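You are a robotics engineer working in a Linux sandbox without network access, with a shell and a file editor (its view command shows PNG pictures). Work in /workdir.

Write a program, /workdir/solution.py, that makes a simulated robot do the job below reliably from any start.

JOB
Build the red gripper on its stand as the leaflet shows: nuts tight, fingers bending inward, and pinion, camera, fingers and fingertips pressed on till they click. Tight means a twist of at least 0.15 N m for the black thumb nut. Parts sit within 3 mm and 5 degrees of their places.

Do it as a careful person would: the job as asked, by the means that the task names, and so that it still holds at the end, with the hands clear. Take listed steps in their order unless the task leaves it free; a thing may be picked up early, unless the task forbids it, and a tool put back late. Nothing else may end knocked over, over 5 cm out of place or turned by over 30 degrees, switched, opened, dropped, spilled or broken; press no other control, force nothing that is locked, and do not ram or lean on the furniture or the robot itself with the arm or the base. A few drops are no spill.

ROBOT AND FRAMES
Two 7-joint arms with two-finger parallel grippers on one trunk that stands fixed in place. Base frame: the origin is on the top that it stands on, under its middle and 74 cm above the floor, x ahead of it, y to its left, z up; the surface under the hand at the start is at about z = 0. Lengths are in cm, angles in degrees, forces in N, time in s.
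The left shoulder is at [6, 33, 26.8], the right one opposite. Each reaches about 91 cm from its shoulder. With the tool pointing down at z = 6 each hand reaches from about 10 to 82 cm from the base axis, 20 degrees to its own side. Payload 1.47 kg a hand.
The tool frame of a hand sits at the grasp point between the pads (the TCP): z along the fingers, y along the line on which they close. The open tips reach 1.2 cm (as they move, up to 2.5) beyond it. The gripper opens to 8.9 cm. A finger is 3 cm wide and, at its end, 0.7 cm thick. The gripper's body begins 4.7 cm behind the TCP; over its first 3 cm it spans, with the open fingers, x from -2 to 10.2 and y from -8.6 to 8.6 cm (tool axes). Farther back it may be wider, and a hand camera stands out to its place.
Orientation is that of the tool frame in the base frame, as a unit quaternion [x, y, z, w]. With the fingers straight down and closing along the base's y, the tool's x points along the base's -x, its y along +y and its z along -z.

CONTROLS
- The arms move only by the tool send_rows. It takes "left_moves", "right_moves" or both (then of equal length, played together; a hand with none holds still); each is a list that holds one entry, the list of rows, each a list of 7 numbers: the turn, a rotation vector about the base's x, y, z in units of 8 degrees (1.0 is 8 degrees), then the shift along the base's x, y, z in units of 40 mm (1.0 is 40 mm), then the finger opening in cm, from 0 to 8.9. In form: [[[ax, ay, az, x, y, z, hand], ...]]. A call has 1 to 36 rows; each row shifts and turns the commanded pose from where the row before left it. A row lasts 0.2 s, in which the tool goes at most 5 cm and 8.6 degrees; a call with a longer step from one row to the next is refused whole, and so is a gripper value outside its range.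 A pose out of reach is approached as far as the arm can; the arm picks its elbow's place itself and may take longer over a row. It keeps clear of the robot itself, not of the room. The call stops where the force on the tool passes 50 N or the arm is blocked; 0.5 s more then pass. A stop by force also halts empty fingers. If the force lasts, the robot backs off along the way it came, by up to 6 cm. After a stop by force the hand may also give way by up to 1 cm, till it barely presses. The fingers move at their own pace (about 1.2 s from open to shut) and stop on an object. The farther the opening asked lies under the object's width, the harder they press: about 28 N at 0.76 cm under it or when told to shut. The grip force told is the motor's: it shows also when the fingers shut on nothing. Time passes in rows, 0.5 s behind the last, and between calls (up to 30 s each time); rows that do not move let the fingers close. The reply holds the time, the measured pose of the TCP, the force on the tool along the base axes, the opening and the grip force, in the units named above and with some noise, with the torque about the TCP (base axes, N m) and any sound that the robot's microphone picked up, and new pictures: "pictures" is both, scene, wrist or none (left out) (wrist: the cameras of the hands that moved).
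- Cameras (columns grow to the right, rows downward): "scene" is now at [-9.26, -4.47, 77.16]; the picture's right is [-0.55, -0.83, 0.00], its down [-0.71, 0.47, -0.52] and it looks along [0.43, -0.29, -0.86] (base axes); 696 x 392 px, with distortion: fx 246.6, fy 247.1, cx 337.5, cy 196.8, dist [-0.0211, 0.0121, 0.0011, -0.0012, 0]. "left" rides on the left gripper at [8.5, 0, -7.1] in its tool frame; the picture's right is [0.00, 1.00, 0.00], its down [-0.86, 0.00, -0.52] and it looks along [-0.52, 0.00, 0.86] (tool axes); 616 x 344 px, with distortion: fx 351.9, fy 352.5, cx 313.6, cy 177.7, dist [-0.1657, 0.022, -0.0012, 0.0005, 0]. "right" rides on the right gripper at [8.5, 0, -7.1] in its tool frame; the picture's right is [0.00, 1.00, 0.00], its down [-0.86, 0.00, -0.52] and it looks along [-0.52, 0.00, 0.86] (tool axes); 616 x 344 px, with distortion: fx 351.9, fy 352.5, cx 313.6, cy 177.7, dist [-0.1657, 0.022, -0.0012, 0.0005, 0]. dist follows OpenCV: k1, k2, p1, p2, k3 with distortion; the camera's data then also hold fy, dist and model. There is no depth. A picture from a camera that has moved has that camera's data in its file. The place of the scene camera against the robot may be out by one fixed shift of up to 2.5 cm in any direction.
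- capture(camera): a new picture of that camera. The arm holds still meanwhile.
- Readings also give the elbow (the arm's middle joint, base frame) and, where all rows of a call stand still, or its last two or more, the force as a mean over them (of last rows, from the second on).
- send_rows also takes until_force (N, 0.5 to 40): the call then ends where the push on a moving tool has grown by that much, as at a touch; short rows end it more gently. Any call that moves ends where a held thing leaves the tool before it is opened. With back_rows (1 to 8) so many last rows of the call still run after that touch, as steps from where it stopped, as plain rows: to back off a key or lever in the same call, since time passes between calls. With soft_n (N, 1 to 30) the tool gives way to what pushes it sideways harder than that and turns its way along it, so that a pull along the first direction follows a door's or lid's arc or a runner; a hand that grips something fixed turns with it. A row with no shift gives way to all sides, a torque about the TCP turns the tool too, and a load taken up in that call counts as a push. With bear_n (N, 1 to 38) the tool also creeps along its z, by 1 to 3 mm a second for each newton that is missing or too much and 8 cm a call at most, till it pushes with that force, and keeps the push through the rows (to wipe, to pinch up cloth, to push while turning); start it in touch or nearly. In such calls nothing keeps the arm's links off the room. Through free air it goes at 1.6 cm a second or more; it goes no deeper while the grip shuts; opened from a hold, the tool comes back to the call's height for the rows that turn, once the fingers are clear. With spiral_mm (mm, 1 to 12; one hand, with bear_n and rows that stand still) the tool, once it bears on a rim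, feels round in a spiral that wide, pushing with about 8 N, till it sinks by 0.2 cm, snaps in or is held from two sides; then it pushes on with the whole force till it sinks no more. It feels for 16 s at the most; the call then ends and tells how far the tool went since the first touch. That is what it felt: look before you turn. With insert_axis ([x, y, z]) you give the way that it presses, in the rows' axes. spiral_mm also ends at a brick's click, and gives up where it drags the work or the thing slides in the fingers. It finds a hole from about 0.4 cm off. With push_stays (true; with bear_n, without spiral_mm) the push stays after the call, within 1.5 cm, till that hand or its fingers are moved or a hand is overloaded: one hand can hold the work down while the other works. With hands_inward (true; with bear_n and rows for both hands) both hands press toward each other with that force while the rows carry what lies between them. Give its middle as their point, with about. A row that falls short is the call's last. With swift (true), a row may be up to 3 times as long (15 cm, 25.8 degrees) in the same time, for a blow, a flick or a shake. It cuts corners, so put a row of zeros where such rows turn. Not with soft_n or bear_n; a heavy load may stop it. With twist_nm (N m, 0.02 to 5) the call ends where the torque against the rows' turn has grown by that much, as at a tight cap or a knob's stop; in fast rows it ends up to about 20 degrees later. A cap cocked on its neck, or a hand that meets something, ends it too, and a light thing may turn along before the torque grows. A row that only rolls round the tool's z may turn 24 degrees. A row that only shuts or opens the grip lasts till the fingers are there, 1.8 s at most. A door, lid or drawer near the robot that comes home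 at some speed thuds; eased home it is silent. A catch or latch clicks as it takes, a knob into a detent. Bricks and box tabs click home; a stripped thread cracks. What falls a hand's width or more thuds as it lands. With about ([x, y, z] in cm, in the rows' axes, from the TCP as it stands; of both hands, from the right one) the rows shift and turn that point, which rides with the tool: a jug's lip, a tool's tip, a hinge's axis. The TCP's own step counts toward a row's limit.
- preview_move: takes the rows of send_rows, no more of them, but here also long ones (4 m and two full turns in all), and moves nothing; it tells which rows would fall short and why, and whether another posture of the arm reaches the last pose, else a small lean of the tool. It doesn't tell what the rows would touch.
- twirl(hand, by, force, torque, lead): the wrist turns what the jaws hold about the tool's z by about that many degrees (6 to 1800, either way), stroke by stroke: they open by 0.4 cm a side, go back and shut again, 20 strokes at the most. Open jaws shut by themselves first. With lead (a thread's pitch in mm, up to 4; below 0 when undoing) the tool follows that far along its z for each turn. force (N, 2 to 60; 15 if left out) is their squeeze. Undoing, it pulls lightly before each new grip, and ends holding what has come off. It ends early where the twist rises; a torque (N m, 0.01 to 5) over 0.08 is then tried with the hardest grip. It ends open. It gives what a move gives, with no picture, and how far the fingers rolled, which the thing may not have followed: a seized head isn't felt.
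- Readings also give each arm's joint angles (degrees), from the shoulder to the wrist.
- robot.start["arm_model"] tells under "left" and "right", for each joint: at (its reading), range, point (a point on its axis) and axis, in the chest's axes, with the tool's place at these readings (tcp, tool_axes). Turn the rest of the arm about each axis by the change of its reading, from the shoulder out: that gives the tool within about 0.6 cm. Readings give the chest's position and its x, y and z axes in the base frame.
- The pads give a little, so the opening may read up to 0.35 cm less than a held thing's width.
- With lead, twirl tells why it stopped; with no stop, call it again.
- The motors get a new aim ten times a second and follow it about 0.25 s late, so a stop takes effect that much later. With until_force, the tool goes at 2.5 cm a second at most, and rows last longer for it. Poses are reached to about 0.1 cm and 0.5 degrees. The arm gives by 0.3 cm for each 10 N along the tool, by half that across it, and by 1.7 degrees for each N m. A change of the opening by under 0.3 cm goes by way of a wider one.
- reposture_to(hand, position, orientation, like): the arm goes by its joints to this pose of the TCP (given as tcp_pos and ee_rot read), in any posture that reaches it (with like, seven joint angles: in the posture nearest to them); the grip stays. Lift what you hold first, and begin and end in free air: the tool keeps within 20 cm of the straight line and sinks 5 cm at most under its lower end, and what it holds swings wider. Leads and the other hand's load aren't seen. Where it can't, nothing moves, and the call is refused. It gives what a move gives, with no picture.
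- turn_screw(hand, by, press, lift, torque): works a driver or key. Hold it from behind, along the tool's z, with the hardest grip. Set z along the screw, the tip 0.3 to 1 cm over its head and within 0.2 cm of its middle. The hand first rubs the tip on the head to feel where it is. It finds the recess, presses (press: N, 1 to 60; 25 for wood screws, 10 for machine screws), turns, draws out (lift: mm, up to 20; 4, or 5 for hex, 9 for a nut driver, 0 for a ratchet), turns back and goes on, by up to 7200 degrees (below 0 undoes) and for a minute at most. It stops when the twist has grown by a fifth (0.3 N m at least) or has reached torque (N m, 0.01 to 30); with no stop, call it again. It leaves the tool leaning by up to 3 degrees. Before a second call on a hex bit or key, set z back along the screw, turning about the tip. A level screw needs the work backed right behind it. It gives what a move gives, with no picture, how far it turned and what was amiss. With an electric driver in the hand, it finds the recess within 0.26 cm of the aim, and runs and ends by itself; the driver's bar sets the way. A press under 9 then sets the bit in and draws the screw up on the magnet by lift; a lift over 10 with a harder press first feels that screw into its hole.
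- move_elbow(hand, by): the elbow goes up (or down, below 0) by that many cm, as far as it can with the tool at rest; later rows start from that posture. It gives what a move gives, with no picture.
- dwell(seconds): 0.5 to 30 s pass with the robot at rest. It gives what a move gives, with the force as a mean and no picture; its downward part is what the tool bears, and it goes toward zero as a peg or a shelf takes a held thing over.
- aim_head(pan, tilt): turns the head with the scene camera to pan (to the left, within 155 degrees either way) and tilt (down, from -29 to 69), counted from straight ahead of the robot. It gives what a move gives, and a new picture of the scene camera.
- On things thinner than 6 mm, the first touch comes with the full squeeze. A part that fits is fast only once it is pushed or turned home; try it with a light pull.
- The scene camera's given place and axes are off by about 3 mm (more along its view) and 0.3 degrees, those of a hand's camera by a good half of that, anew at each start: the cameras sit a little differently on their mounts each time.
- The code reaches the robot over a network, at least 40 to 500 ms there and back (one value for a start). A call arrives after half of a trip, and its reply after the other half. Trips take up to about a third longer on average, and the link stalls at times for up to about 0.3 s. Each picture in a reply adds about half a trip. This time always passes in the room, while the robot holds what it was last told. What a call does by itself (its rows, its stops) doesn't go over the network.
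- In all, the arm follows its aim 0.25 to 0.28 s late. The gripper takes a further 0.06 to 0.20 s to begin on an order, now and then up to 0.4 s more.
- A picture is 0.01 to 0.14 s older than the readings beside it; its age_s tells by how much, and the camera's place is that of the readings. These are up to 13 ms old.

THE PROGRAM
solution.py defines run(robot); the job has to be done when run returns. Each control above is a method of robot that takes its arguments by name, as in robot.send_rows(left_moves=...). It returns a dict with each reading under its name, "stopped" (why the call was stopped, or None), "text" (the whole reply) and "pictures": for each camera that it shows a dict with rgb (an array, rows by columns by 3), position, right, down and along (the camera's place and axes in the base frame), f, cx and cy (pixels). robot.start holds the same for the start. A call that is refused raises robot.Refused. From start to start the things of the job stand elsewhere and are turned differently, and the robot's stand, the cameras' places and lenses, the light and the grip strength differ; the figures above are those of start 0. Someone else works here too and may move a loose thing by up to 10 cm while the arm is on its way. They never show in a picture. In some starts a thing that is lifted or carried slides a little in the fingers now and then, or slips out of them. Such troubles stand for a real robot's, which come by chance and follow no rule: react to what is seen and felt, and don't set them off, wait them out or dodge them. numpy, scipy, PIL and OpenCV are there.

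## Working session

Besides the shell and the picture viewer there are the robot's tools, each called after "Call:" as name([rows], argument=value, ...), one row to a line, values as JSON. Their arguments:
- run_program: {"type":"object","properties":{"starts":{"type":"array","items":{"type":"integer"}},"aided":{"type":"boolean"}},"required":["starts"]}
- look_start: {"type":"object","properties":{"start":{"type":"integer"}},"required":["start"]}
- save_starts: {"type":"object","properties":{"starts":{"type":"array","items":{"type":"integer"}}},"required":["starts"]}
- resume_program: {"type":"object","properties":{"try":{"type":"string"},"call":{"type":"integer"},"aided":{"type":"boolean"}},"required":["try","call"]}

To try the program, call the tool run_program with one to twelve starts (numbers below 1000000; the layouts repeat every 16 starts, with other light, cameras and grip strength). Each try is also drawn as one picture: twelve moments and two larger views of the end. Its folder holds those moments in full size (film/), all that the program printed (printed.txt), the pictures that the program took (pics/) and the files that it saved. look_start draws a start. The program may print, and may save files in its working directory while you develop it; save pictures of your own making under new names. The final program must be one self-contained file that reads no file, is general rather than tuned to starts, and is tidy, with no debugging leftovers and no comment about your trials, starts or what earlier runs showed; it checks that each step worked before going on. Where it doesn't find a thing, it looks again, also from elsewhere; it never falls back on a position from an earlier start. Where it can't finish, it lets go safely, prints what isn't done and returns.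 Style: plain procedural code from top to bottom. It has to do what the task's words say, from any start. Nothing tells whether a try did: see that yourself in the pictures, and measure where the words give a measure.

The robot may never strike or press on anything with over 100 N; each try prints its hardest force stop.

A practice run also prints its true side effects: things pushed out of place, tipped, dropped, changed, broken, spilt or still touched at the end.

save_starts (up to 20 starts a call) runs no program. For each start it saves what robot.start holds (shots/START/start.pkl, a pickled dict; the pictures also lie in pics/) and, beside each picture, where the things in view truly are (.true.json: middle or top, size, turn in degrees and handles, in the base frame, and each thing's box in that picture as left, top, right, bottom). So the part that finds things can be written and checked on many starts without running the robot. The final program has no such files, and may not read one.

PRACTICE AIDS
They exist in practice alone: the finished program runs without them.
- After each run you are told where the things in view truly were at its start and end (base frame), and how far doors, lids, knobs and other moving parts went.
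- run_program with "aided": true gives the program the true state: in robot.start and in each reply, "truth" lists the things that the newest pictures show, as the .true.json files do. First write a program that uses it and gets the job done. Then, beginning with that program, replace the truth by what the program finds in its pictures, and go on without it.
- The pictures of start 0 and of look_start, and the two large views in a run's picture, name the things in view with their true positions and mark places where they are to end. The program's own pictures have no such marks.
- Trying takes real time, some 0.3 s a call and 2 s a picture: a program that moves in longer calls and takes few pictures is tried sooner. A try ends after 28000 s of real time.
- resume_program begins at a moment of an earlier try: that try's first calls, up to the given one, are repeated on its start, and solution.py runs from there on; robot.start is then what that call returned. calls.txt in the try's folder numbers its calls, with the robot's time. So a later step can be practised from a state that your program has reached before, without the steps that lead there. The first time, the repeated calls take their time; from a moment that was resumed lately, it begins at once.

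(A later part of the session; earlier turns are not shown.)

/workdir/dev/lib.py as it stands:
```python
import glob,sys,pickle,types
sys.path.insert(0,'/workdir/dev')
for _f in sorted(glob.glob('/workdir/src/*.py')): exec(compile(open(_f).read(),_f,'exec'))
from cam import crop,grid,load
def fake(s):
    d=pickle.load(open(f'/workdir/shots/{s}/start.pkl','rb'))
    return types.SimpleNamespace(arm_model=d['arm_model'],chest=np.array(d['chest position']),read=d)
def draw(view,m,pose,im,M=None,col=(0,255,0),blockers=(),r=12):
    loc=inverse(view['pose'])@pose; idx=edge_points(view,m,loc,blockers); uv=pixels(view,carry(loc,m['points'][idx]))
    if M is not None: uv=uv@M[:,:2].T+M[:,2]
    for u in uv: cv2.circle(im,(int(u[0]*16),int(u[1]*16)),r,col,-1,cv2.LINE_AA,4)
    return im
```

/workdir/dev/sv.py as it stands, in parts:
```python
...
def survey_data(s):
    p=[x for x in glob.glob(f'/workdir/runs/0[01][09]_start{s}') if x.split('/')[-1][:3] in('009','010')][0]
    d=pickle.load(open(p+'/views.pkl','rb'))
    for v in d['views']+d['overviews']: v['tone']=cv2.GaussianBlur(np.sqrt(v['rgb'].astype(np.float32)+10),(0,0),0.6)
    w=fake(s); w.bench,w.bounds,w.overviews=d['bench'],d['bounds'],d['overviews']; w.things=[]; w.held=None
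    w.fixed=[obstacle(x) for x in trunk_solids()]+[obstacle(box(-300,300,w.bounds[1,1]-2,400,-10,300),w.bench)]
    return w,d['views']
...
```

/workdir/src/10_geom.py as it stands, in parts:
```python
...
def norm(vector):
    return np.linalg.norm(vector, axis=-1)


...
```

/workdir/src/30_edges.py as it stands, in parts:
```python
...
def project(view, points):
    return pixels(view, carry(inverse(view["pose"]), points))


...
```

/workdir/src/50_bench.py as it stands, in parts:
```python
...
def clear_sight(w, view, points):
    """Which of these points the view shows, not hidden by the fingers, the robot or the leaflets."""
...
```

```bash
cd /workdir && cat > dev/t13.py <<'EOF'
exec(open('/workdir/dev/sv.py').read())
items=[(3,(18.4,-17.6)),(3,(35.6,20.8)),(3,(24.4,20)),(13,(24.4,27.1)),(3,(38.8,65.9)),(3,(23.8,59.4)),(3,(32,5.1)),(3,(24.9,-17.7)),(3,(28.6,-15)),(10,(24.1,25.3)),(3,(38.1,-20.7)),(7,(36,56.7)),(12,(14.1,15.8)),(3,(17.1,-24.9))]
rows=[]
for s,p in items:
    w,vs=survey_data(s); P=np.array([*p,.8]); c=[]
    for v in sorted(vs,key=lambda v:norm(v['pose'][:3,3]-P)):
        if clear_sight(w,v,P[None])[0]:
            uv=project(v,P); k=(8 if p[0]==14.1 else 2.6)*352/norm(v['pose'][:3,3]-P); M=np.array([[75/k,0,75-75/k*uv[0]],[0,75/k,75-75/k*uv[1]]])
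            c.append(cv2.warpAffine(v['rgb'][:,:,::-1],M,(150,150),flags=cv2.INTER_CUBIC))
    c=(c+[np.zeros((150,150,3),np.uint8)]*4)[:4]; rows.append(np.vstack(c))
cv2.imwrite('v/a.png',np.hstack(rows))
EOF
python dev/t13.py
```

```text
(no output)
```

View /workdir/v/a.png

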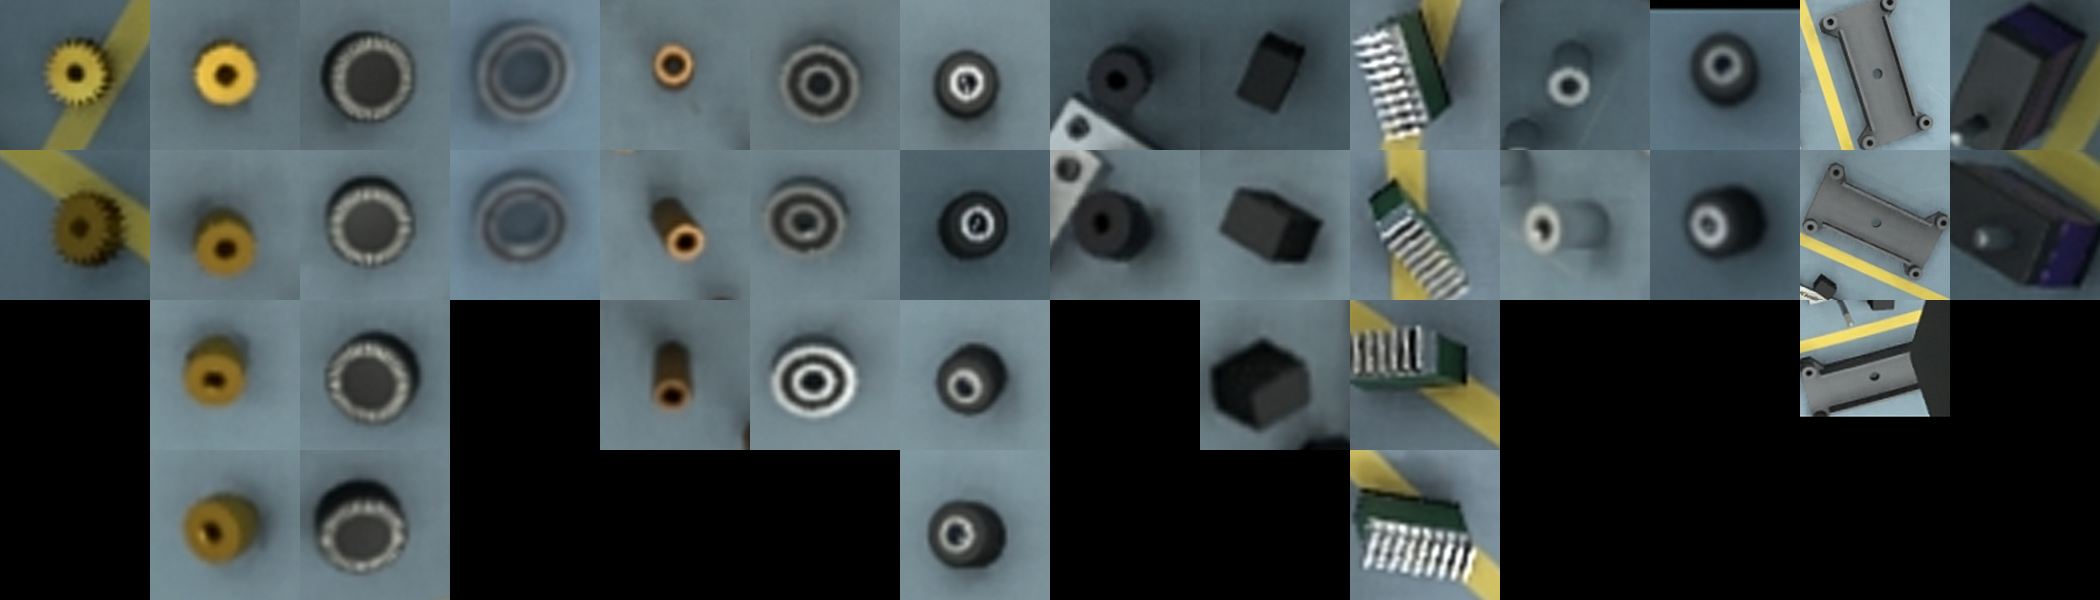

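```bash
cd /workdir && ls && wc -l src/*.py
```

```text
dev
pics
runs
shots
solution.py
src
start0
v
  133 src/10_geom.py
   57 src/20_models.py
  125 src/30_edges.py
  159 src/40_kin.py
   73 src/45_move.py
  102 src/47_travel.py
   97 src/50_bench.py
  252 src/55_find.py
  998 total
```

```bash
cd /workdir && cat src/10_geom.py src/20_models.py src/30_edges.py
```

```text
import cv2
import numpy as np
from scipy.spatial import ConvexHull
from scipy.spatial.transform import Rotation


# ---------------------------------------------------------------- frames (4 x 4 matrices; cm and degrees)

def frame(x=0.0, y=0.0, z=0.0, yaw=0.0):
    c, s = np.cos(np.radians(yaw)), np.sin(np.radians(yaw))
    return np.array([[c, -s, 0, x], [s, c, 0, y], [0, 0, 1, z], [0, 0, 0, 1.0]])


def nudge(shift=(0, 0, 0), turn=(0, 0, 0)):
    pose = np.eye(4)
    pose[:3, :3] = cv2.Rodrigues(np.radians(np.array(turn, float)))[0]
    pose[:3, 3] = shift
    return pose


def inverse(pose):
    back = np.eye(4)
    back[:3, :3] = pose[:3, :3].T
    back[:3, 3] = -pose[:3, 3] @ pose[:3, :3]
    return back


def carry(pose, points):
    return np.asarray(points, float) @ pose[:3, :3].T + pose[:3, 3]


def turn_between(start, end):
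    return Rotation.from_matrix(end[:3, :3] @ start[:3, :3].T).as_rotvec(degrees=True)


def yaw_of(pose):
    return np.degrees(np.arctan2(pose[1, 0], pose[0, 0]))


def wrap(angle, period=360.0):
    return (angle + period / 2) % period - period / 2


def norm(vector):
    return np.linalg.norm(vector, axis=-1)


# ---------------------------------------------------------------- shapes made of convex solids

def rectangle(x0, x1, y0, y1):
    return np.array([[x0, y0], [x1, y0], [x1, y1], [x0, y1]], float)


def circle(radius, x=0.0, y=0.0, corners=28):
    angle = np.arange(corners) * 2 * np.pi / corners
    return np.c_[x + radius * np.cos(angle), y + radius * np.sin(angle)]


def loop(outline, z):
    return np.c_[outline, np.full(len(outline), z)]


def prism(outline, z0, z1, top=None):
    return np.array([loop(outline, z0), loop(outline if top is None else top, z1)])


def box(x0, x1, y0, y1, z0, z1):
    return prism(rectangle(x0, x1, y0, y1), z0, z1)


def faces(solid):
    planes = ConvexHull(solid.reshape(-1, 3)).equations
    return planes[np.unique(planes.round(4) + 0.0, axis=0, return_index=True)[1]]


def depth_in(planes, points):
    """How far each point lies outside the nearest solid (below 0: inside)."""
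    return np.min([(points @ p[:, :3].T + p[:, 3]).max(-1) for p in planes], axis=0)


def shape(solids, marks=(), spacing=0.15):
    """Solids, with sample points along their creases, along drawn marks and down their round sides."""
    planes = [faces(solid) for solid in solids]
    lines = []
    for low, high in solids:
        for ring in (low, high):
            lines += [(a, b, 0, None) for a, b in zip(ring, np.roll(ring, -1, 0))]
        sides = np.cross(np.roll(low, -1, 0) - low, high - low)
        for k in range(len(low)):
            lines.append((low[k], high[k], 0, None) if len(low) < 12 else (low[k], high[k], 2, sides[[k - 1, k]]))
    for ring in marks:
        lines += [(a, b, 1, None) for a, b in zip(ring, np.roll(ring, -1, 0))]
    points, ways, sorts, flanks, lengths = [], [], [], [], []
    for a, b, sort, flank in lines:
        count = max(1, int(round(norm(b - a) / spacing)))
        for k in range(count):
            points.append(a + (b - a) * (k + 0.5) / count)
            ways.append((b - a) / norm(b - a))
            sorts.append(sort)
            flanks.append(np.zeros((2, 3)) if flank is None else flank)
            lengths.append(norm(b - a) / count / spacing)
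    points, ways, sorts, flanks, lengths = map(np.array, (points, ways, sorts, flanks, lengths))
    across = np.cross(ways, [0.31, 0.43, 0.85])
    across /= norm(across)[:, None]
    angle = np.arange(16)[:, None, None] * np.pi / 8
    probes = points + 0.02 * (np.cos(angle) * across + np.sin(angle) * np.cross(ways, across))
    buried = (depth_in(planes, probes) < 0).sum(0)
    keep = np.where(sorts == 0, (buried != 8) & (buried < 15), buried < 12)
    return dict(solids=solids, planes=planes, points=points[keep], ways=ways[keep], round=sorts[keep] == 2,
                flanks=flanks[keep], weights=np.minimum(lengths[keep], 1.0),
                corners=np.vstack([solid.reshape(-1, 3) for solid in solids]))


def hidden(planes, points, eye, margin=-0.012):
    """Which points a solid hides from the eye."""
    blocked = np.zeros(len(points), bool)
    for p in planes:
        near = points @ p[:, :3].T + p[:, 3] - margin
        far = p[:, :3] @ eye + p[:, 3] - margin
        share = near / np.where(np.abs(near - far) < 1e-9, 1e-9, near - far)
        enter = np.where(near > 0, np.where(far > 0, 2.0, share), 0.0).max(1)
        leave = np.where((near <= 0) & (far > 0), share, 1.0).min(1)
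        blocked |= enter < leave
    return blocked


def seen_edges(model, eye):
    sight = eye - model["points"]
    facing = np.einsum("nkj,nj->nk", model["flanks"], sight) > 0
    index = np.flatnonzero(~model["round"] | (facing[:, 0] != facing[:, 1]))
    return index[~hidden(model["planes"], model["points"][index], eye)]


# ---------------------------------------------------------------- the kit, measured in cm

STUDS = [(-6.2, 3.1), (6.2, 3.1), (-6.2, -3.1), (6.2, -3.1)]
HOUSING_TOP, DECK_BOTTOM, DECK_FLOOR, COVER_BOTTOM, COVER_TOP, STUD_TOP = 3.72, 5.92, 6.52, 7.52, 8.32, 9.5


def eared_plate(z0, z1):
    ear = np.array([[4.6, -2.5], [5.7, -3.9], [6.6, -3.9], [7, -3.5], [7, 3.5], [6.6, 3.9], [5.7, 3.9], [4.6, 2.5]])
    return [box(-4.65, 4.65, -2.5, 2.5, z0, z1), prism(ear, z0, z1), prism(-ear, z0, z1)]


def tube(radius, height, bore):
    return shape([prism(circle(radius), 0, height)], [loop(circle(bore, corners=12), z) for z in (0, height)])


STAND = shape(
    [box(-8.45, 8.45, -5.47, 5.47, 0, 0.68), prism(circle(3.13), 0.68, 1.33)] + eared_plate(1.96, HOUSING_TOP)
    + [prism(circle(0.24, x, y, 12), HOUSING_TOP, STUD_TOP) for x, y in STUDS]
    + [prism(circle(0.39, x, y, 12), 0.68, 1.0) for x in (-7.7, 7.7) for y in (-4.7, 4.7)],
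    [loop(rectangle(-3.07, 1.07, -1.17, 1.17), HOUSING_TOP), loop(rectangle(2.93, 4.27, -1.77, 1.77), HOUSING_TOP)],
    0.25)
LEAFLET = shape([prism(rectangle(-21.3, 21.3, 0, 19), 0, 27, rectangle(-21.3, 21.3, 14.5, 14.8))], spacing=1.0)
SHAPES = {
    "driver": shape([box(-0.58, 0.58, -1.68, 1.68, 0, 3.16)],
                    [loop(rectangle(-0.58, 0.58, -1.68, 1.68), z) for z in (0.47, 2.23)]),
    "servo": shape([box(-1.98, 1.98, -1.08, 1.08, 0, 3.36), prism(circle(0.3, 1, 0, 12), 3.36, 5.0)],
                   [loop(rectangle(-1.98, 1.98, -1.08, 1.08), z) for z in (0.66, 2.56)]),
    "sleeve": tube(0.69, 2.19, 0.33),
    "deck": shape(eared_plate(0, 0.6) + [prism(circle(0.73, x, y, 20), 0.6, 1.58) for x, y in STUDS]
                  + [prism(side * rectangle(-5.2, 5.2, 2.17, 2.5), 0.6, 1.56) for side in (1, -1)],
                  [loop(circle(0.3, x, y, 12), z) for x, y in STUDS for z in (0, 1.58)]
                  + [loop(circle(0.49, corners=16), z) for z in (0, 0.6)], 0.25),
    "pinion": tube(0.96, 0.86, 0.32),
    "slider": shape([box(-1.0, 0.9, -2.1, 0.8, 0, 0.86), box(0.85, 5.5, -2.1, -0.96, 0, 0.86),
                     box(-0.59, 0.59, -0.59, 0.59, 0.86, 3.02)]),
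    "cover": shape(eared_plate(0, 0.79) + [prism(circle(0.39, corners=16), 0.79, 1.43)],
                   [loop(circle(0.31, x, y, 12), z) for x, y in STUDS for z in (0, 0.79)]
                   + [loop(side * rectangle(2.35, 4.65, -0.7, 0.7), z) for side in (1, -1) for z in (0, 0.79)], 0.25),
    "nut": shape([prism(circle(0.56), 0, 0.81), prism(circle(1.0), 0.81, 1.96)],
                 [loop(circle(0.33, corners=12), z) for z in (0, 1.96)]),
    "camera": shape([prism(circle(1.07), 0, 1.32), prism(circle(1.07), 1.32, 1.53, circle(0.93))],
                    [loop(circle(0.57, corners=20), 1.53), loop(circle(0.38, corners=12), 1.53)]),
    "finger": shape([box(-1.08, 1.08, -1.08, 1.08, 0, 1.77),
                     prism(rectangle(-1.08, 0.96, -1.08, 1.08), 1.77, 4.37, rectangle(0.54, 1.67, -0.85, 0.85)),
                     box(0.72, 1.5, -0.68, 0.68, 4.37, 5.7)]),
    "fingertip": shape([box(-0.74, 0.74, -1.03, 1.03, 0, 1.98)]),
}


SHAPES["stand"] = STAND
SHAPES["other gear"] = tube(0.98, 1.6, 0.3)
COUNTS = {"driver": 1, "servo": 1, "sleeve": 4, "deck": 1, "pinion": 1, "slider": 2, "cover": 1, "nut": 4, "camera": 1,
          "finger": 2, "fingertip": 2}
TINTS = {"red": ["cover", "finger"], "yellow": ["pinion", "slider", "other gear"],
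         "grey": ["driver", "servo", "sleeve", "deck", "nut", "camera", "fingertip"]}
ROUND = ("sleeve", "pinion", "nut", "camera", "other gear")
TWO_WAY = ("driver", "deck", "cover", "fingertip")
# ---------------------------------------------------------------- pictures and the fitting of shapes to their edges

def pixels(view, local):
    """Where points, given in the camera's own frame, fall in its picture."""
    depth = np.maximum(local[..., 2], 0.5)
    x, y = np.clip(local[..., 0] / depth, -1.7, 1.7), np.clip(local[..., 1] / depth, -1.7, 1.7)
    k1, k2, p1, p2, k3 = view["dist"]
    r2 = x * x + y * y
    gain = 1 + r2 * (k1 + r2 * (k2 + r2 * k3))
    u = x * gain + 2 * p1 * x * y + p2 * (r2 + 2 * x * x)
    v = y * gain + p1 * (r2 + 2 * y * y) + 2 * p2 * x * y
    return np.stack([u, v], -1) * view["focal"] + view["centre"]


def project(view, points):
    return pixels(view, carry(inverse(view["pose"]), points))


def on_level(view, spots, z):
    """The points at height z that these pixels show."""
    lens = np.array([[view["focal"][0], 0, view["centre"][0]], [0, view["focal"][1], view["centre"][1]], [0, 0, 1]])
    flat = cv2.undistortPointsIter(np.array(spots, float).reshape(-1, 1, 2), lens, view["dist"], None, None,
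                                   (cv2.TERM_CRITERIA_COUNT, 12, 0))[:, 0]
    rays = np.c_[flat, np.ones(len(flat))] @ view["pose"][:3, :3].T
    eye = view["pose"][:3, 3]
    return eye + rays * ((z - eye[2]) / np.minimum(rays[:, 2], -0.05))[:, None]


def sample(image, spots):
    spots = np.asarray(spots, np.float32)
    flat = spots.reshape(-1, spots.shape[-2], 2)
    values = cv2.remap(image, flat[..., 0], flat[..., 1], cv2.INTER_LINEAR, borderMode=cv2.BORDER_REPLICATE)
    return values.reshape(spots.shape[:-1] + image.shape[2:])


def in_picture(view, spots, border=3):
    height, width = view["rgb"].shape[:2]
    return (spots >= border).all(-1) & (spots <= [width - 1 - border, height - 1 - border]).all(-1)


def make_view(picture, correction):
    pose = np.eye(4)
    pose[:3, :3] = Rotation.from_matrix(np.array([picture["right"], picture["down"], picture["along"]]).T).as_matrix()
    pose[:3, 3] = picture["position"]
    rgb = np.array(picture["rgb"], np.uint8)
    tone = cv2.GaussianBlur(np.sqrt(rgb.astype(np.float32) + 10), (0, 0), 0.6)
    return dict(rgb=rgb, tone=tone, told=pose, pose=pose @ correction, dist=np.array(picture["dist"], float),
                focal=np.array([picture["f"], picture.get("fy", picture["f"])]),
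                centre=np.array([picture["cx"], picture["cy"]]), blockers=[])


def edge_points(view, model, local, blockers=()):
    """The model's edge samples that the camera can see when the model lies at local in the camera's frame."""
    index = seen_edges(model, inverse(local)[:3, 3])
    points = carry(local, model["points"][index])
    keep = in_picture(view, pixels(view, points)) & (points[:, 2] > 3)
    for planes, pose in list(view["blockers"]) + [(p, inverse(view["pose"]) @ w) for p, w in blockers]:
        back = inverse(pose)
        keep &= ~hidden(planes, carry(back, points), back[:3, 3], 0.06)
    return index[keep]


def match_edges(view, model, local, index, reach):
    """For each edge sample: its pixel, its normal, the offset to the picture's edge and that edge's clearness."""
    spots = pixels(view, carry(local, model["points"][index]))
    along = pixels(view, carry(local, model["points"][index] + 0.02 * model["ways"][index])) - spots
    along /= np.maximum(norm(along), 1e-6)[:, None]
    normal = np.c_[-along[:, 1], along[:, 0]]
    steps = np.arange(-2 * np.ceil(reach) - 2, 2 * np.ceil(reach) + 3) / 2
    line = spots[:, None] + steps[:, None] * normal[:, None]
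    profile = sum(sample(view["tone"], line + side * along[:, None]) for side in (-1, 0, 1)) / 3
    slope = norm(profile[:, 2:] - profile[:, :-2])
    before, middle, after = slope[:, :-2], slope[:, 1:-1], slope[:, 2:]
    offsets = steps[2:-2] + 0.25 * (before - after) / np.minimum(before - 2 * middle + after, -1e-6)
    clear = middle ** 2 / (middle ** 2 + 0.3 ** 2) * ((middle >= before) & (middle > after))
    best = (clear * middle ** 0.3 * np.exp(-0.5 * (steps[2:-2] / (0.6 * reach)) ** 2)).argmax(1)
    rows = np.arange(len(index))
    return spots, normal, np.clip(offsets[rows, best], -reach - 1, reach + 1), clear[rows, best]


def fit(scenes, place, guess, spread, reaches=(5, 3, 2, 1.5, 1.5)):
    """Adjusts the numbers in guess until the edges of the models lie on those in the pictures.

    scenes lists (view, model, blockers); place(numbers, k) gives the model's pose in the k-th camera's frame.
    Returns the numbers and the share of the model's edges that the pictures bear out."""
    numbers, spread = np.array(guess, float), np.array(spread, float)
    support, shown = 0.0, {}
    for stage, reach in enumerate(reaches):
        blocks, misses, weights, lengths = [], [], [], []
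        for k, (view, model, blockers) in enumerate(scenes):
            local = place(numbers, k)
            if stage % 2 == 0:
                shown[k] = edge_points(view, model, local, blockers)
            index = shown[k]
            if len(index) < 4:
                continue
            spots, normal, offset, clear = match_edges(view, model, local, index, reach)
            moved = [pixels(view, carry(place(numbers + 1e-3 * unit, k), model["points"][index]))
                     for unit in np.eye(len(numbers))]
            blocks.append(np.einsum("pnj,nj->np", np.array(moved) - spots, normal) * 1e3)
            misses.append(offset)
            weights.append(clear * model["weights"][index])
            lengths.append(model["weights"][index])
        if not blocks:
            return numbers, 0.0
        slopes, misses, weights = np.vstack(blocks), np.concatenate(misses), np.concatenate(weights)
        step = np.zeros(len(numbers))
        for scale in (reach, 0.5 * reach, 0.35 * reach):
            trust = weights / (1 + ((misses - slopes @ step) / scale) ** 2) ** 2
            step = np.linalg.solve(slopes.T @ (slopes * trust[:, None]) + np.diag(spread ** -2),
                                   slopes.T @ (misses * trust) + (guess - numbers) / spread ** 2)
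        numbers += step
        support = (weights * np.exp(-0.5 * ((misses - slopes @ step) / 0.7) ** 2)).sum() / np.concatenate(lengths).sum()
    return numbers, support


def fit_standing(views, model, pose, blockers=(), spread=(1, 1, 20), reaches=(5, 3, 2, 1.5, 1.5)):
    """Fits the place and yaw of a thing that stands level."""
    backs = [inverse(view["pose"]) for view in views]
    moved = lambda n: frame(*(pose[:2, 3] + n[:2]), 0, n[2]) @ frame(*-pose[:2, 3]) @ pose
    numbers, support = fit([(view, model, blockers) for view in views], lambda n, k: backs[k] @ moved(n),
                           np.zeros(3), spread, reaches)
    return moved(numbers), support
```

```bash
cd /workdir && cat src/40_kin.py src/45_move.py src/47_travel.py
```

```text
# ---------------------------------------------------------------- the robot's body and the room for it

SHOULDERS = {"left": np.array([6.0, 33.0]), "right": np.array([6.0, -33.0])}
OTHER = {"left": "right", "right": "left"}
DOWN = np.diag([-1.0, 1.0, -1.0, 1.0])
MOUNT = nudge((8.5, 0, -7.1), (0, -31.07, 0)) @ frame(yaw=90)
WIDE = 8.9
# Ways to hold the arm: elbow up; elbow to either side; wrist turned over, which reaches close to the shoulder.
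STYLES = [(0, 5, 0, 120, 0, 55, 180), (-30, -15, 45, 160, 40, 35, 155), (30, -15, -45, 160, -40, 35, 205),
          (-20, -5, 35, 160, -150, -25, 0), (20, -5, -35, 160, 150, -25, 0)]


def tip_reach(opening):
    """How far the fingertips stand out beyond the TCP; the fingers swing on 5.5 cm links."""
    return np.sqrt(5.5 ** 2 - (opening / 2 - 0.9) ** 2) - 2.98


def finger_solids(opening):
    y, tip = opening / 2, tip_reach(opening)
    return [faces(prism(side * outline, z0, z1)) for side in (1, -1) for outline, z0, z1 in (
        (rectangle(-1.6, 1.6, y, y + 0.7), tip - 4.1, tip), (rectangle(-0.9, 0.9, y, y + 1.25), tip - 4.1, tip - 0.9),
        (rectangle(-1.6, 1.6, y, y + 2.5), -7, tip - 3.7))]


def hand_balls(opening):
    """The hand as balls (x, y, z, radius) in the tool frame."""
    y, tip = opening / 2, tip_reach(opening)
    elbow = np.array([np.interp(opening, [0, 2, 5, WIDE], [4.4, 5.3, 6.5, 7.8]),
                      np.interp(opening, [0, 2, 5, WIDE], [-4.1, -4.4, -5.0, -6.7])])
    half = [(x, y + 0.32, tip - up, 0.32) for x in (-1.25, -0.62, 0, 0.62, 1.25) for up in (0.32, 0.9, 1.6, 2.4, 3.2)]
    half += [(x, y + 0.6, tip - up, 0.6) for x in (-0.35, 0.35) for up in (1.5, 2.3, 3.1)]
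    half += [(x, y + 1.0, tip - 4.4, 0.85) for x in (-0.75, 0.75)]
    half += [(0, *(elbow + share * ([y + 1.1, tip - 4.4] - elbow)), 0.95) for share in (0, 0.3, 0.6)]
    half += [(x, side, -6.0, 1.45) for x in (-0.9, 0.6, 2.2) for side in (0, 2, 4)]
    half += [(0.2, 1.8, z, 3.8) for z in (-8.5, -11.5, -14.5)]
    half = np.array(half)
    boom = [(9.4, 0, -8.3, 2.2), (7, 0, -10, 1.2), (5, 0, -11.2, 1.2), (-4.2, 0, -9, 2), (-4.2, 0, -11, 2)]
    return np.vstack([half, half * [1, -1, 1, 1], boom])


def trunk_solids():
    solids = [prism(circle(4.95, corners=16), 0, 5.7), prism(circle(2.8, corners=12), 5.7, 10),
              box(-8, 7.45, -2.75, 2.75, 9.5, 10.9), prism(circle(3.45, -8, 0, 12), 7, 10.9),
              prism(circle(1.8, -0.3, 0, 12), 10, 45, circle(1.9, -8.9, 0, 12)),
              prism(circle(2, -8.9, 0, 8), 45, 70, circle(4, -13, 0, 8)), box(-22, 0, -10, 10, 68, 95)]
    for x, y in SHOULDERS.values():
        solids += [prism(circle(6.5, x, y, 16), 0, 1.2), prism(circle(4.9, x, y, 16), 0, 30),
                   box(x - 10, x, y - 3, y + 3, 0, 7)]
    return solids


def obstacle(solid, pose=np.eye(4)):
    corners = carry(pose, solid.reshape(-1, 3))
    return dict(planes=faces(corners), low=corners.min(0), high=corners.max(0))


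def forward(w, hand, angles):
    """For rows of joint angles: the tool's poses, and a point on each joint's axis with that axis."""
    model = w.arm_model[hand]
    turns = np.radians(np.atleast_2d(angles) - model["at"])
    turned, shift = np.tile(np.eye(3), (len(turns), 1, 1)), np.tile(w.chest, (len(turns), 1))
    points, axes = [], []
    for point, axis, turn in zip(np.array(model["point"]), np.array(model["axis"]), turns.T):
        cross = np.cross(np.eye(3), axis / norm(axis))
        points.append(turned @ point + shift)
        axes.append(turned @ axis)
        turned = turned @ (np.eye(3) + np.sin(turn)[:, None, None] * cross
                           + (1 - np.cos(turn))[:, None, None] * (cross @ cross))
        shift = points[-1] - turned @ point
    poses = np.tile(np.eye(4), (len(turns), 1, 1))
    poses[:, :3, :3] = turned @ np.array(model["tool_axes"]).T
    poses[:, :3, 3] = turned @ model["tcp"] + shift
    return poses, np.stack(points, 1), np.stack(axes, 1)


def postures(w, hand, poses, style=STYLES[0], seed=None):
    """Joint angles for these tool poses, and how far each set keeps off the limits (below 0: out of reach)."""
    poses = np.array(poses).reshape(-1, 4, 4)
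    side = 1 if hand == "right" else -1
    if seed is None:
        out = poses[:, :2, 3] - 20 * poses[:, :2, 2] - SHOULDERS[hand]
        bearing = np.degrees(np.arctan2(out[:, 1], out[:, 0]))
        yaw = np.degrees(np.arctan2(-poses[:, 0, 1], poses[:, 1, 1]))
        angles = np.tile(np.array(style, float), (len(poses), 1))
        angles[:, 0] += side * bearing
        angles[:, 6] += side * (bearing - yaw)
    else:
        angles = np.tile(np.array(seed, float), (len(poses), 1))
    error = np.ones((len(poses), 6))
    for _ in range(30):
        live = np.flatnonzero(norm(error) > 0.02)
        if not len(live):
            break
        now, points, axes = forward(w, hand, angles[live])
        turn = Rotation.from_matrix(poses[live, :3, :3] @ now[:, :3, :3].transpose(0, 2, 1)).as_rotvec()
        error[live] = np.c_[poses[live, :3, 3] - now[:, :3, 3], 20 * turn]
        slopes = np.concatenate([np.cross(axes, now[:, None, :3, 3] - points), 20 * axes], 2)
        slopes[:, 2] = 0
        step = np.degrees(slopes @ np.linalg.solve(slopes.transpose(0, 2, 1) @ slopes + np.eye(6), error[live, :, None]))
        angles[live] += step[..., 0] / np.maximum(1, np.abs(step).max(1) / 25)
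    if seed is None:
        angles[:, [0, 6]] = wrap(angles[:, [0, 6]])
    limits = np.array(w.arm_model[hand]["range"], float)
    limits[3, 0] = 20
    spare = np.minimum(angles - limits[:, 0], limits[:, 1] - angles).min(1)
    return angles, np.where(norm(error) < 0.1, spare, -99.0)


def arm_balls(w, hand, angles):
    poses, points, axes = forward(w, hand, angles)
    shoulder, elbow, wrist, flange = points[:, 1], points[:, 3], points[:, 5], points[:, 6]
    crook = wrist - axes[:, 4] * ((wrist - elbow) * axes[:, 4]).sum(1, keepdims=True)
    balls = [(shoulder + share * (elbow - shoulder), 9.0) for share in (0.4, 0.7, 1)]
    balls += [(crook + share * (wrist - crook), 7.5) for share in (0, 0.25, 0.5, 0.75, 1)]
    balls += [(flange - back * poses[:, :3, 2], 5.0) for back in (3, 7, 11)]
    return poses, np.stack([np.c_[centre, np.full(len(centre), radius)] for centre, radius in balls], 1)


def gaps(balls, obstacles, cap=4.0):
    """For each row of balls, the least distance to the obstacles."""
    flat = balls.reshape(-1, 4)
    least = np.full(len(flat), cap)
    low, high = flat[:, :3] - flat[:, 3:] - cap, flat[:, :3] + flat[:, 3:] + cap
    lowest, highest = low.min(0), high.max(0)
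    for thing in obstacles:
        if (lowest < thing["high"]).all() and (highest > thing["low"]).all():
            near = np.flatnonzero(((low < thing["high"]) & (high > thing["low"])).all(1))
            outside = norm(np.maximum(0, np.maximum(thing["low"] - flat[near, :3], flat[near, :3] - thing["high"])))
            distance = np.maximum(depth_in([thing["planes"]], flat[near, :3]), np.where(outside > 0, outside, -9))
            least[near] = np.minimum(least[near], distance - flat[near, 3])
    return least.reshape(balls.shape[:-1]).min(-1)


def placed_balls(poses, balls):
    centres = np.einsum("nij,bj->nbi", poses[:, :3, :3], balls[:, :3]) + poses[:, None, :3, 3]
    return np.concatenate([centres, np.broadcast_to(balls[:, 3:], centres.shape[:2] + (1,))], 2)


def room_for_arm(w, hand, angles, obstacles):
    """The least distance from the arm's links to the obstacles, to the other arm and from the wrist to the shoulder."""
    balls = arm_balls(w, hand, angles)[1]
    other = arm_balls(w, OTHER[hand], w.read[OTHER[hand] + "_joint angles"])[1][0]
    between = norm(balls[:, :, None, :3] - other[:, :3]) - balls[:, :, None, 3] - other[:, 3]
    return np.minimum(gaps(balls[:, 1:], obstacles), between.min((1, 2)))


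def room_for_hand(w, hand, poses, balls, obstacles):
    """The least distance from these balls of the hand to the obstacles and the other arm; the bench is a limit too."""
    placed = placed_balls(np.array(poses).reshape(-1, 4, 4), balls)
    pose, links = arm_balls(w, OTHER[hand], w.read[OTHER[hand] + "_joint angles"])
    other = np.vstack([links[0], np.r_[carry(pose[0], [2, 0, -7]), 11.0]])
    shoulders = np.array([[*xy, 26.8, 8.0] for xy in SHOULDERS.values()])
    least = gaps(placed, obstacles)
    big = placed[:, balls[:, 3] > 0.9]
    for ball in np.vstack([other, shoulders]):
        least = np.minimum(least, (norm(big[..., :3] - ball[:3]) - big[..., 3] - ball[3]).min(1))
    return np.minimum(least, (big[..., 2] - big[..., 3]).min(1))


# ---------------------------------------------------------------- moving and looking

def order(w, name, **arguments):
    reply = getattr(w.robot, name)(**arguments)
    w.read.update(reply)
    return reply


def tool(w, hand):
    pose = np.eye(4)
    pose[:3, :3] = Rotation.from_quat(w.read[hand + "_ee_rot"]).as_matrix()
    pose[:3, 3] = w.read[hand + "_tcp_pos"]
    return pose


def joints(w, hand):
    return np.array(w.read[hand + "_joint angles"], float)


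def opening_of(w, hand):
    return w.read[hand + "_gripper_width"]


def raised(pose, height):
    return frame(z=height) @ pose


def play(w, hand, shares, goal, **options):
    """Sends rows that each cover a share of the straight way from the commanded pose to the goal."""
    start = w.aim[hand]
    shift, turn = goal[:3, 3] - start[:3, 3], turn_between(start, goal)
    rows = [[*map(float, turn * share / 8), *map(float, shift * share / 4), float(w.grip[hand])] for share in shares]
    reply = order(w, "send_rows", **{hand + "_moves": [rows]}, **options)
    w.aim[hand] = tool(w, hand) if "bear_n" in options else goal
    if reply["stopped"]:
        done = np.clip((tool(w, hand)[:3, 3] - start[:3, 3]) @ shift / max(shift @ shift, 1e-9), 0, 1)
        w.aim[hand] = nudge(start[:3, 3] + done * shift, done * turn) @ nudge(-start[:3, 3]) @ start
    return reply


def glide(w, hand, goal, pace=2.0, rest=0, **options):
    """A straight move of at most pace cm a row that eases in and out."""
    length = max(norm(goal[:3, 3] - w.aim[hand][:3, 3]), norm(turn_between(w.aim[hand], goal)) / 2.5)
    count = int(np.clip(np.ceil(length / pace * 1.6), 2, 36 - rest))
    shares = np.diff(np.cos(np.linspace(np.pi, 0, count + 1))) / 2
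    return play(w, hand, list(shares) + [0] * rest, goal, **options)


def set_grip(w, hand, opening, **options):
    w.grip[hand] = float(np.clip(opening, 0, WIDE))
    return play(w, hand, [0], w.aim[hand], **options)


def jump(w, hand, pose, angles):
    """One move by the joints; False if the robot refuses it or stops short."""
    try:
        reply = order(w, "reposture_to", hand=hand, position=list(map(float, pose[:3, 3])),
                      orientation=list(map(float, Rotation.from_matrix(pose[:3, :3]).as_quat())),
                      like=list(map(float, angles)))
    except w.robot.Refused:
        return False
    w.aim[hand] = tool(w, hand) if reply["stopped"] else pose
    return not reply["stopped"]


def look(w, hand):
    view = make_view(order(w, "capture", camera=hand)["pictures"][hand], w.correction[hand])
    if hand in OTHER:
        view["hand"], view["opening"] = hand, opening_of(w, hand)
        view["blockers"] = [(finger_solids(view["opening"]), inverse(MOUNT @ w.correction[hand]))]
    return view


# ---------------------------------------------------------------- finding a way for the arm

def surroundings(w, skip=None):
    return w.fixed + [part for thing in w.things if thing is not skip for part in thing["obstacles"]]


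def load_balls(w, hand):
    """The hand at its present opening, with what it holds."""
    balls = hand_balls(opening_of(w, hand))
    if w.held and w.held["hand"] == hand:
        inside = SHAPES[w.held["kind"]]["points"][::6]
        balls = np.vstack([balls, np.c_[carry(w.held["in_hand"], inside), np.full(len(inside), 0.3)]])
    return balls


def room_at(w, hand, angles, balls, obstacles):
    poses = forward(w, hand, angles)[0]
    return np.minimum(room_for_arm(w, hand, angles, obstacles), room_for_hand(w, hand, poses, balls, obstacles))


def leg_is_free(w, hand, start, end, balls, obstacles):
    """Whether the joints can turn straight from one posture to the other; the ends may be tight, the middle not."""
    angles = np.linspace(start, end, 3 + int(np.abs(end - start).max() / 2.5))
    room = room_at(w, hand, angles, balls, obstacles)
    places = forward(w, hand, angles)[0][:, :3, 3]
    needed = np.minimum(room[0] + 0.1 * norm(places - places[0]), room[-1] + 0.1 * norm(places - places[-1]))
    return bool((room >= np.minimum(needed - 0.4, 2.0)).all()) and places[:, 2].min() > places[[0, -1], 2].min() - 4


def way_point(w, hand, angles, height, radius):
    """The posture at this one's bearing and wrist roll with the tool upright, at this height and at most this far out."""
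    pose = forward(w, hand, angles)[0][0]
    out = pose[:2, 3] - 20 * pose[:2, 2] - SHOULDERS[hand]
    place = SHOULDERS[hand] + out * np.clip(norm(out), 27, radius) / norm(out)
    yaw = np.degrees(np.arctan2(-pose[0, 1], pose[1, 1]))
    found, spare = postures(w, hand, frame(*place, max(height, pose[2, 3]), yaw) @ DOWN)
    found[0, 6] = np.clip(angles[6] + wrap(found[0, 6] - angles[6]) if abs(angles[4]) < 60 else found[0, 6], -170, 170)
    return found[0] if spare[0] > -50 and 20 < found[0, 3] < 178 else None


def find_way(w, hand, end):
    """Postures to pass through on the way to the end posture, or None."""
    start, balls, obstacles = joints(w, hand), load_balls(w, hand), surroundings(w)
    ways = [[]]
    for height, radius in [(0, 70), (16, 70), (23, 70), (32, 66), (23, 35), (33, 45), (36, 33), (45, 27), (58, 27)]:
        first, last = (way_point(w, hand, angles, height, radius) for angles in (start, end))
        ways += [[first], [last], [first, last]]
        if height > 30 and first is not None and last is not None:
            ways += [[first, np.r_[first[:6], last[6]], last], [first, np.r_[last[:6], first[6]], last]]
    known = {}
    for way in ways:
        if any(angles is None for angles in way):
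            continue
        if way and room_at(w, hand, np.array(way), balls, obstacles).min() < 1.5:
            continue
        for a, b in zip([start] + way, way + [end]):
            key = (a.round().tobytes(), b.round().tobytes())
            if key not in known:
                known[key] = leg_is_free(w, hand, a, b, balls, obstacles)
            if not known[key]:
                break
        else:
            return way + [end]
    return None


def travel(w, hand, pose, angles):
    """Takes the tool through free air to this pose, with the arm at these angles."""
    way = find_way(w, hand, angles)
    if way is None:
        return False
    for start, end in zip([joints(w, hand)] + way, way):
        count = int(np.ceil(np.abs((end - start) * [1, 0.5, 1, 0.5, 0.7, 0.5, 0.2]).max() / 75))
        for step in np.linspace(start, end, count + 1)[1:-1] if end is angles else np.linspace(start, end, count + 1)[1:]:
            if not jump(w, hand, forward(w, hand, step)[0][0], step):
                return False
    return jump(w, hand, pose, angles)


def park(w, hand):
    """Swings the arm as far to its own side as the room allows."""
    side, balls, obstacles = 1 if hand == "left" else -1, load_balls(w, hand), surroundings(w)
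    poses = [frame(*SHOULDERS[hand], 38, side * bearing) @ frame(31) @ DOWN @ frame(yaw=turn)
             for bearing in range(-50, 111, 10) for turn in [0]]
    angles = postures(w, hand, [pose @ frame(yaw=180) for pose in poses])[0]
    free = room_at(w, hand, angles, balls, w.fixed) > 3.5
    k = np.abs(angles[:, 0] - joints(w, hand)[0]).argmin()
    while k + 1 < len(poses) and (free[k + 1] or not free[:k + 1].any()):
        k += 1
    for k in range(k, -1, -1):
        if free[k] and travel(w, hand, poses[k] @ frame(yaw=180), angles[k]):
            return True
    return False


def use_arm(w, hand):
    """Gets the other arm out of the way."""
    if w.busy != hand and OTHER[hand] not in w.parked:
        if park(w, OTHER[hand]):
            w.parked.add(OTHER[hand])
    w.parked.discard(hand)
    w.busy = hand
```

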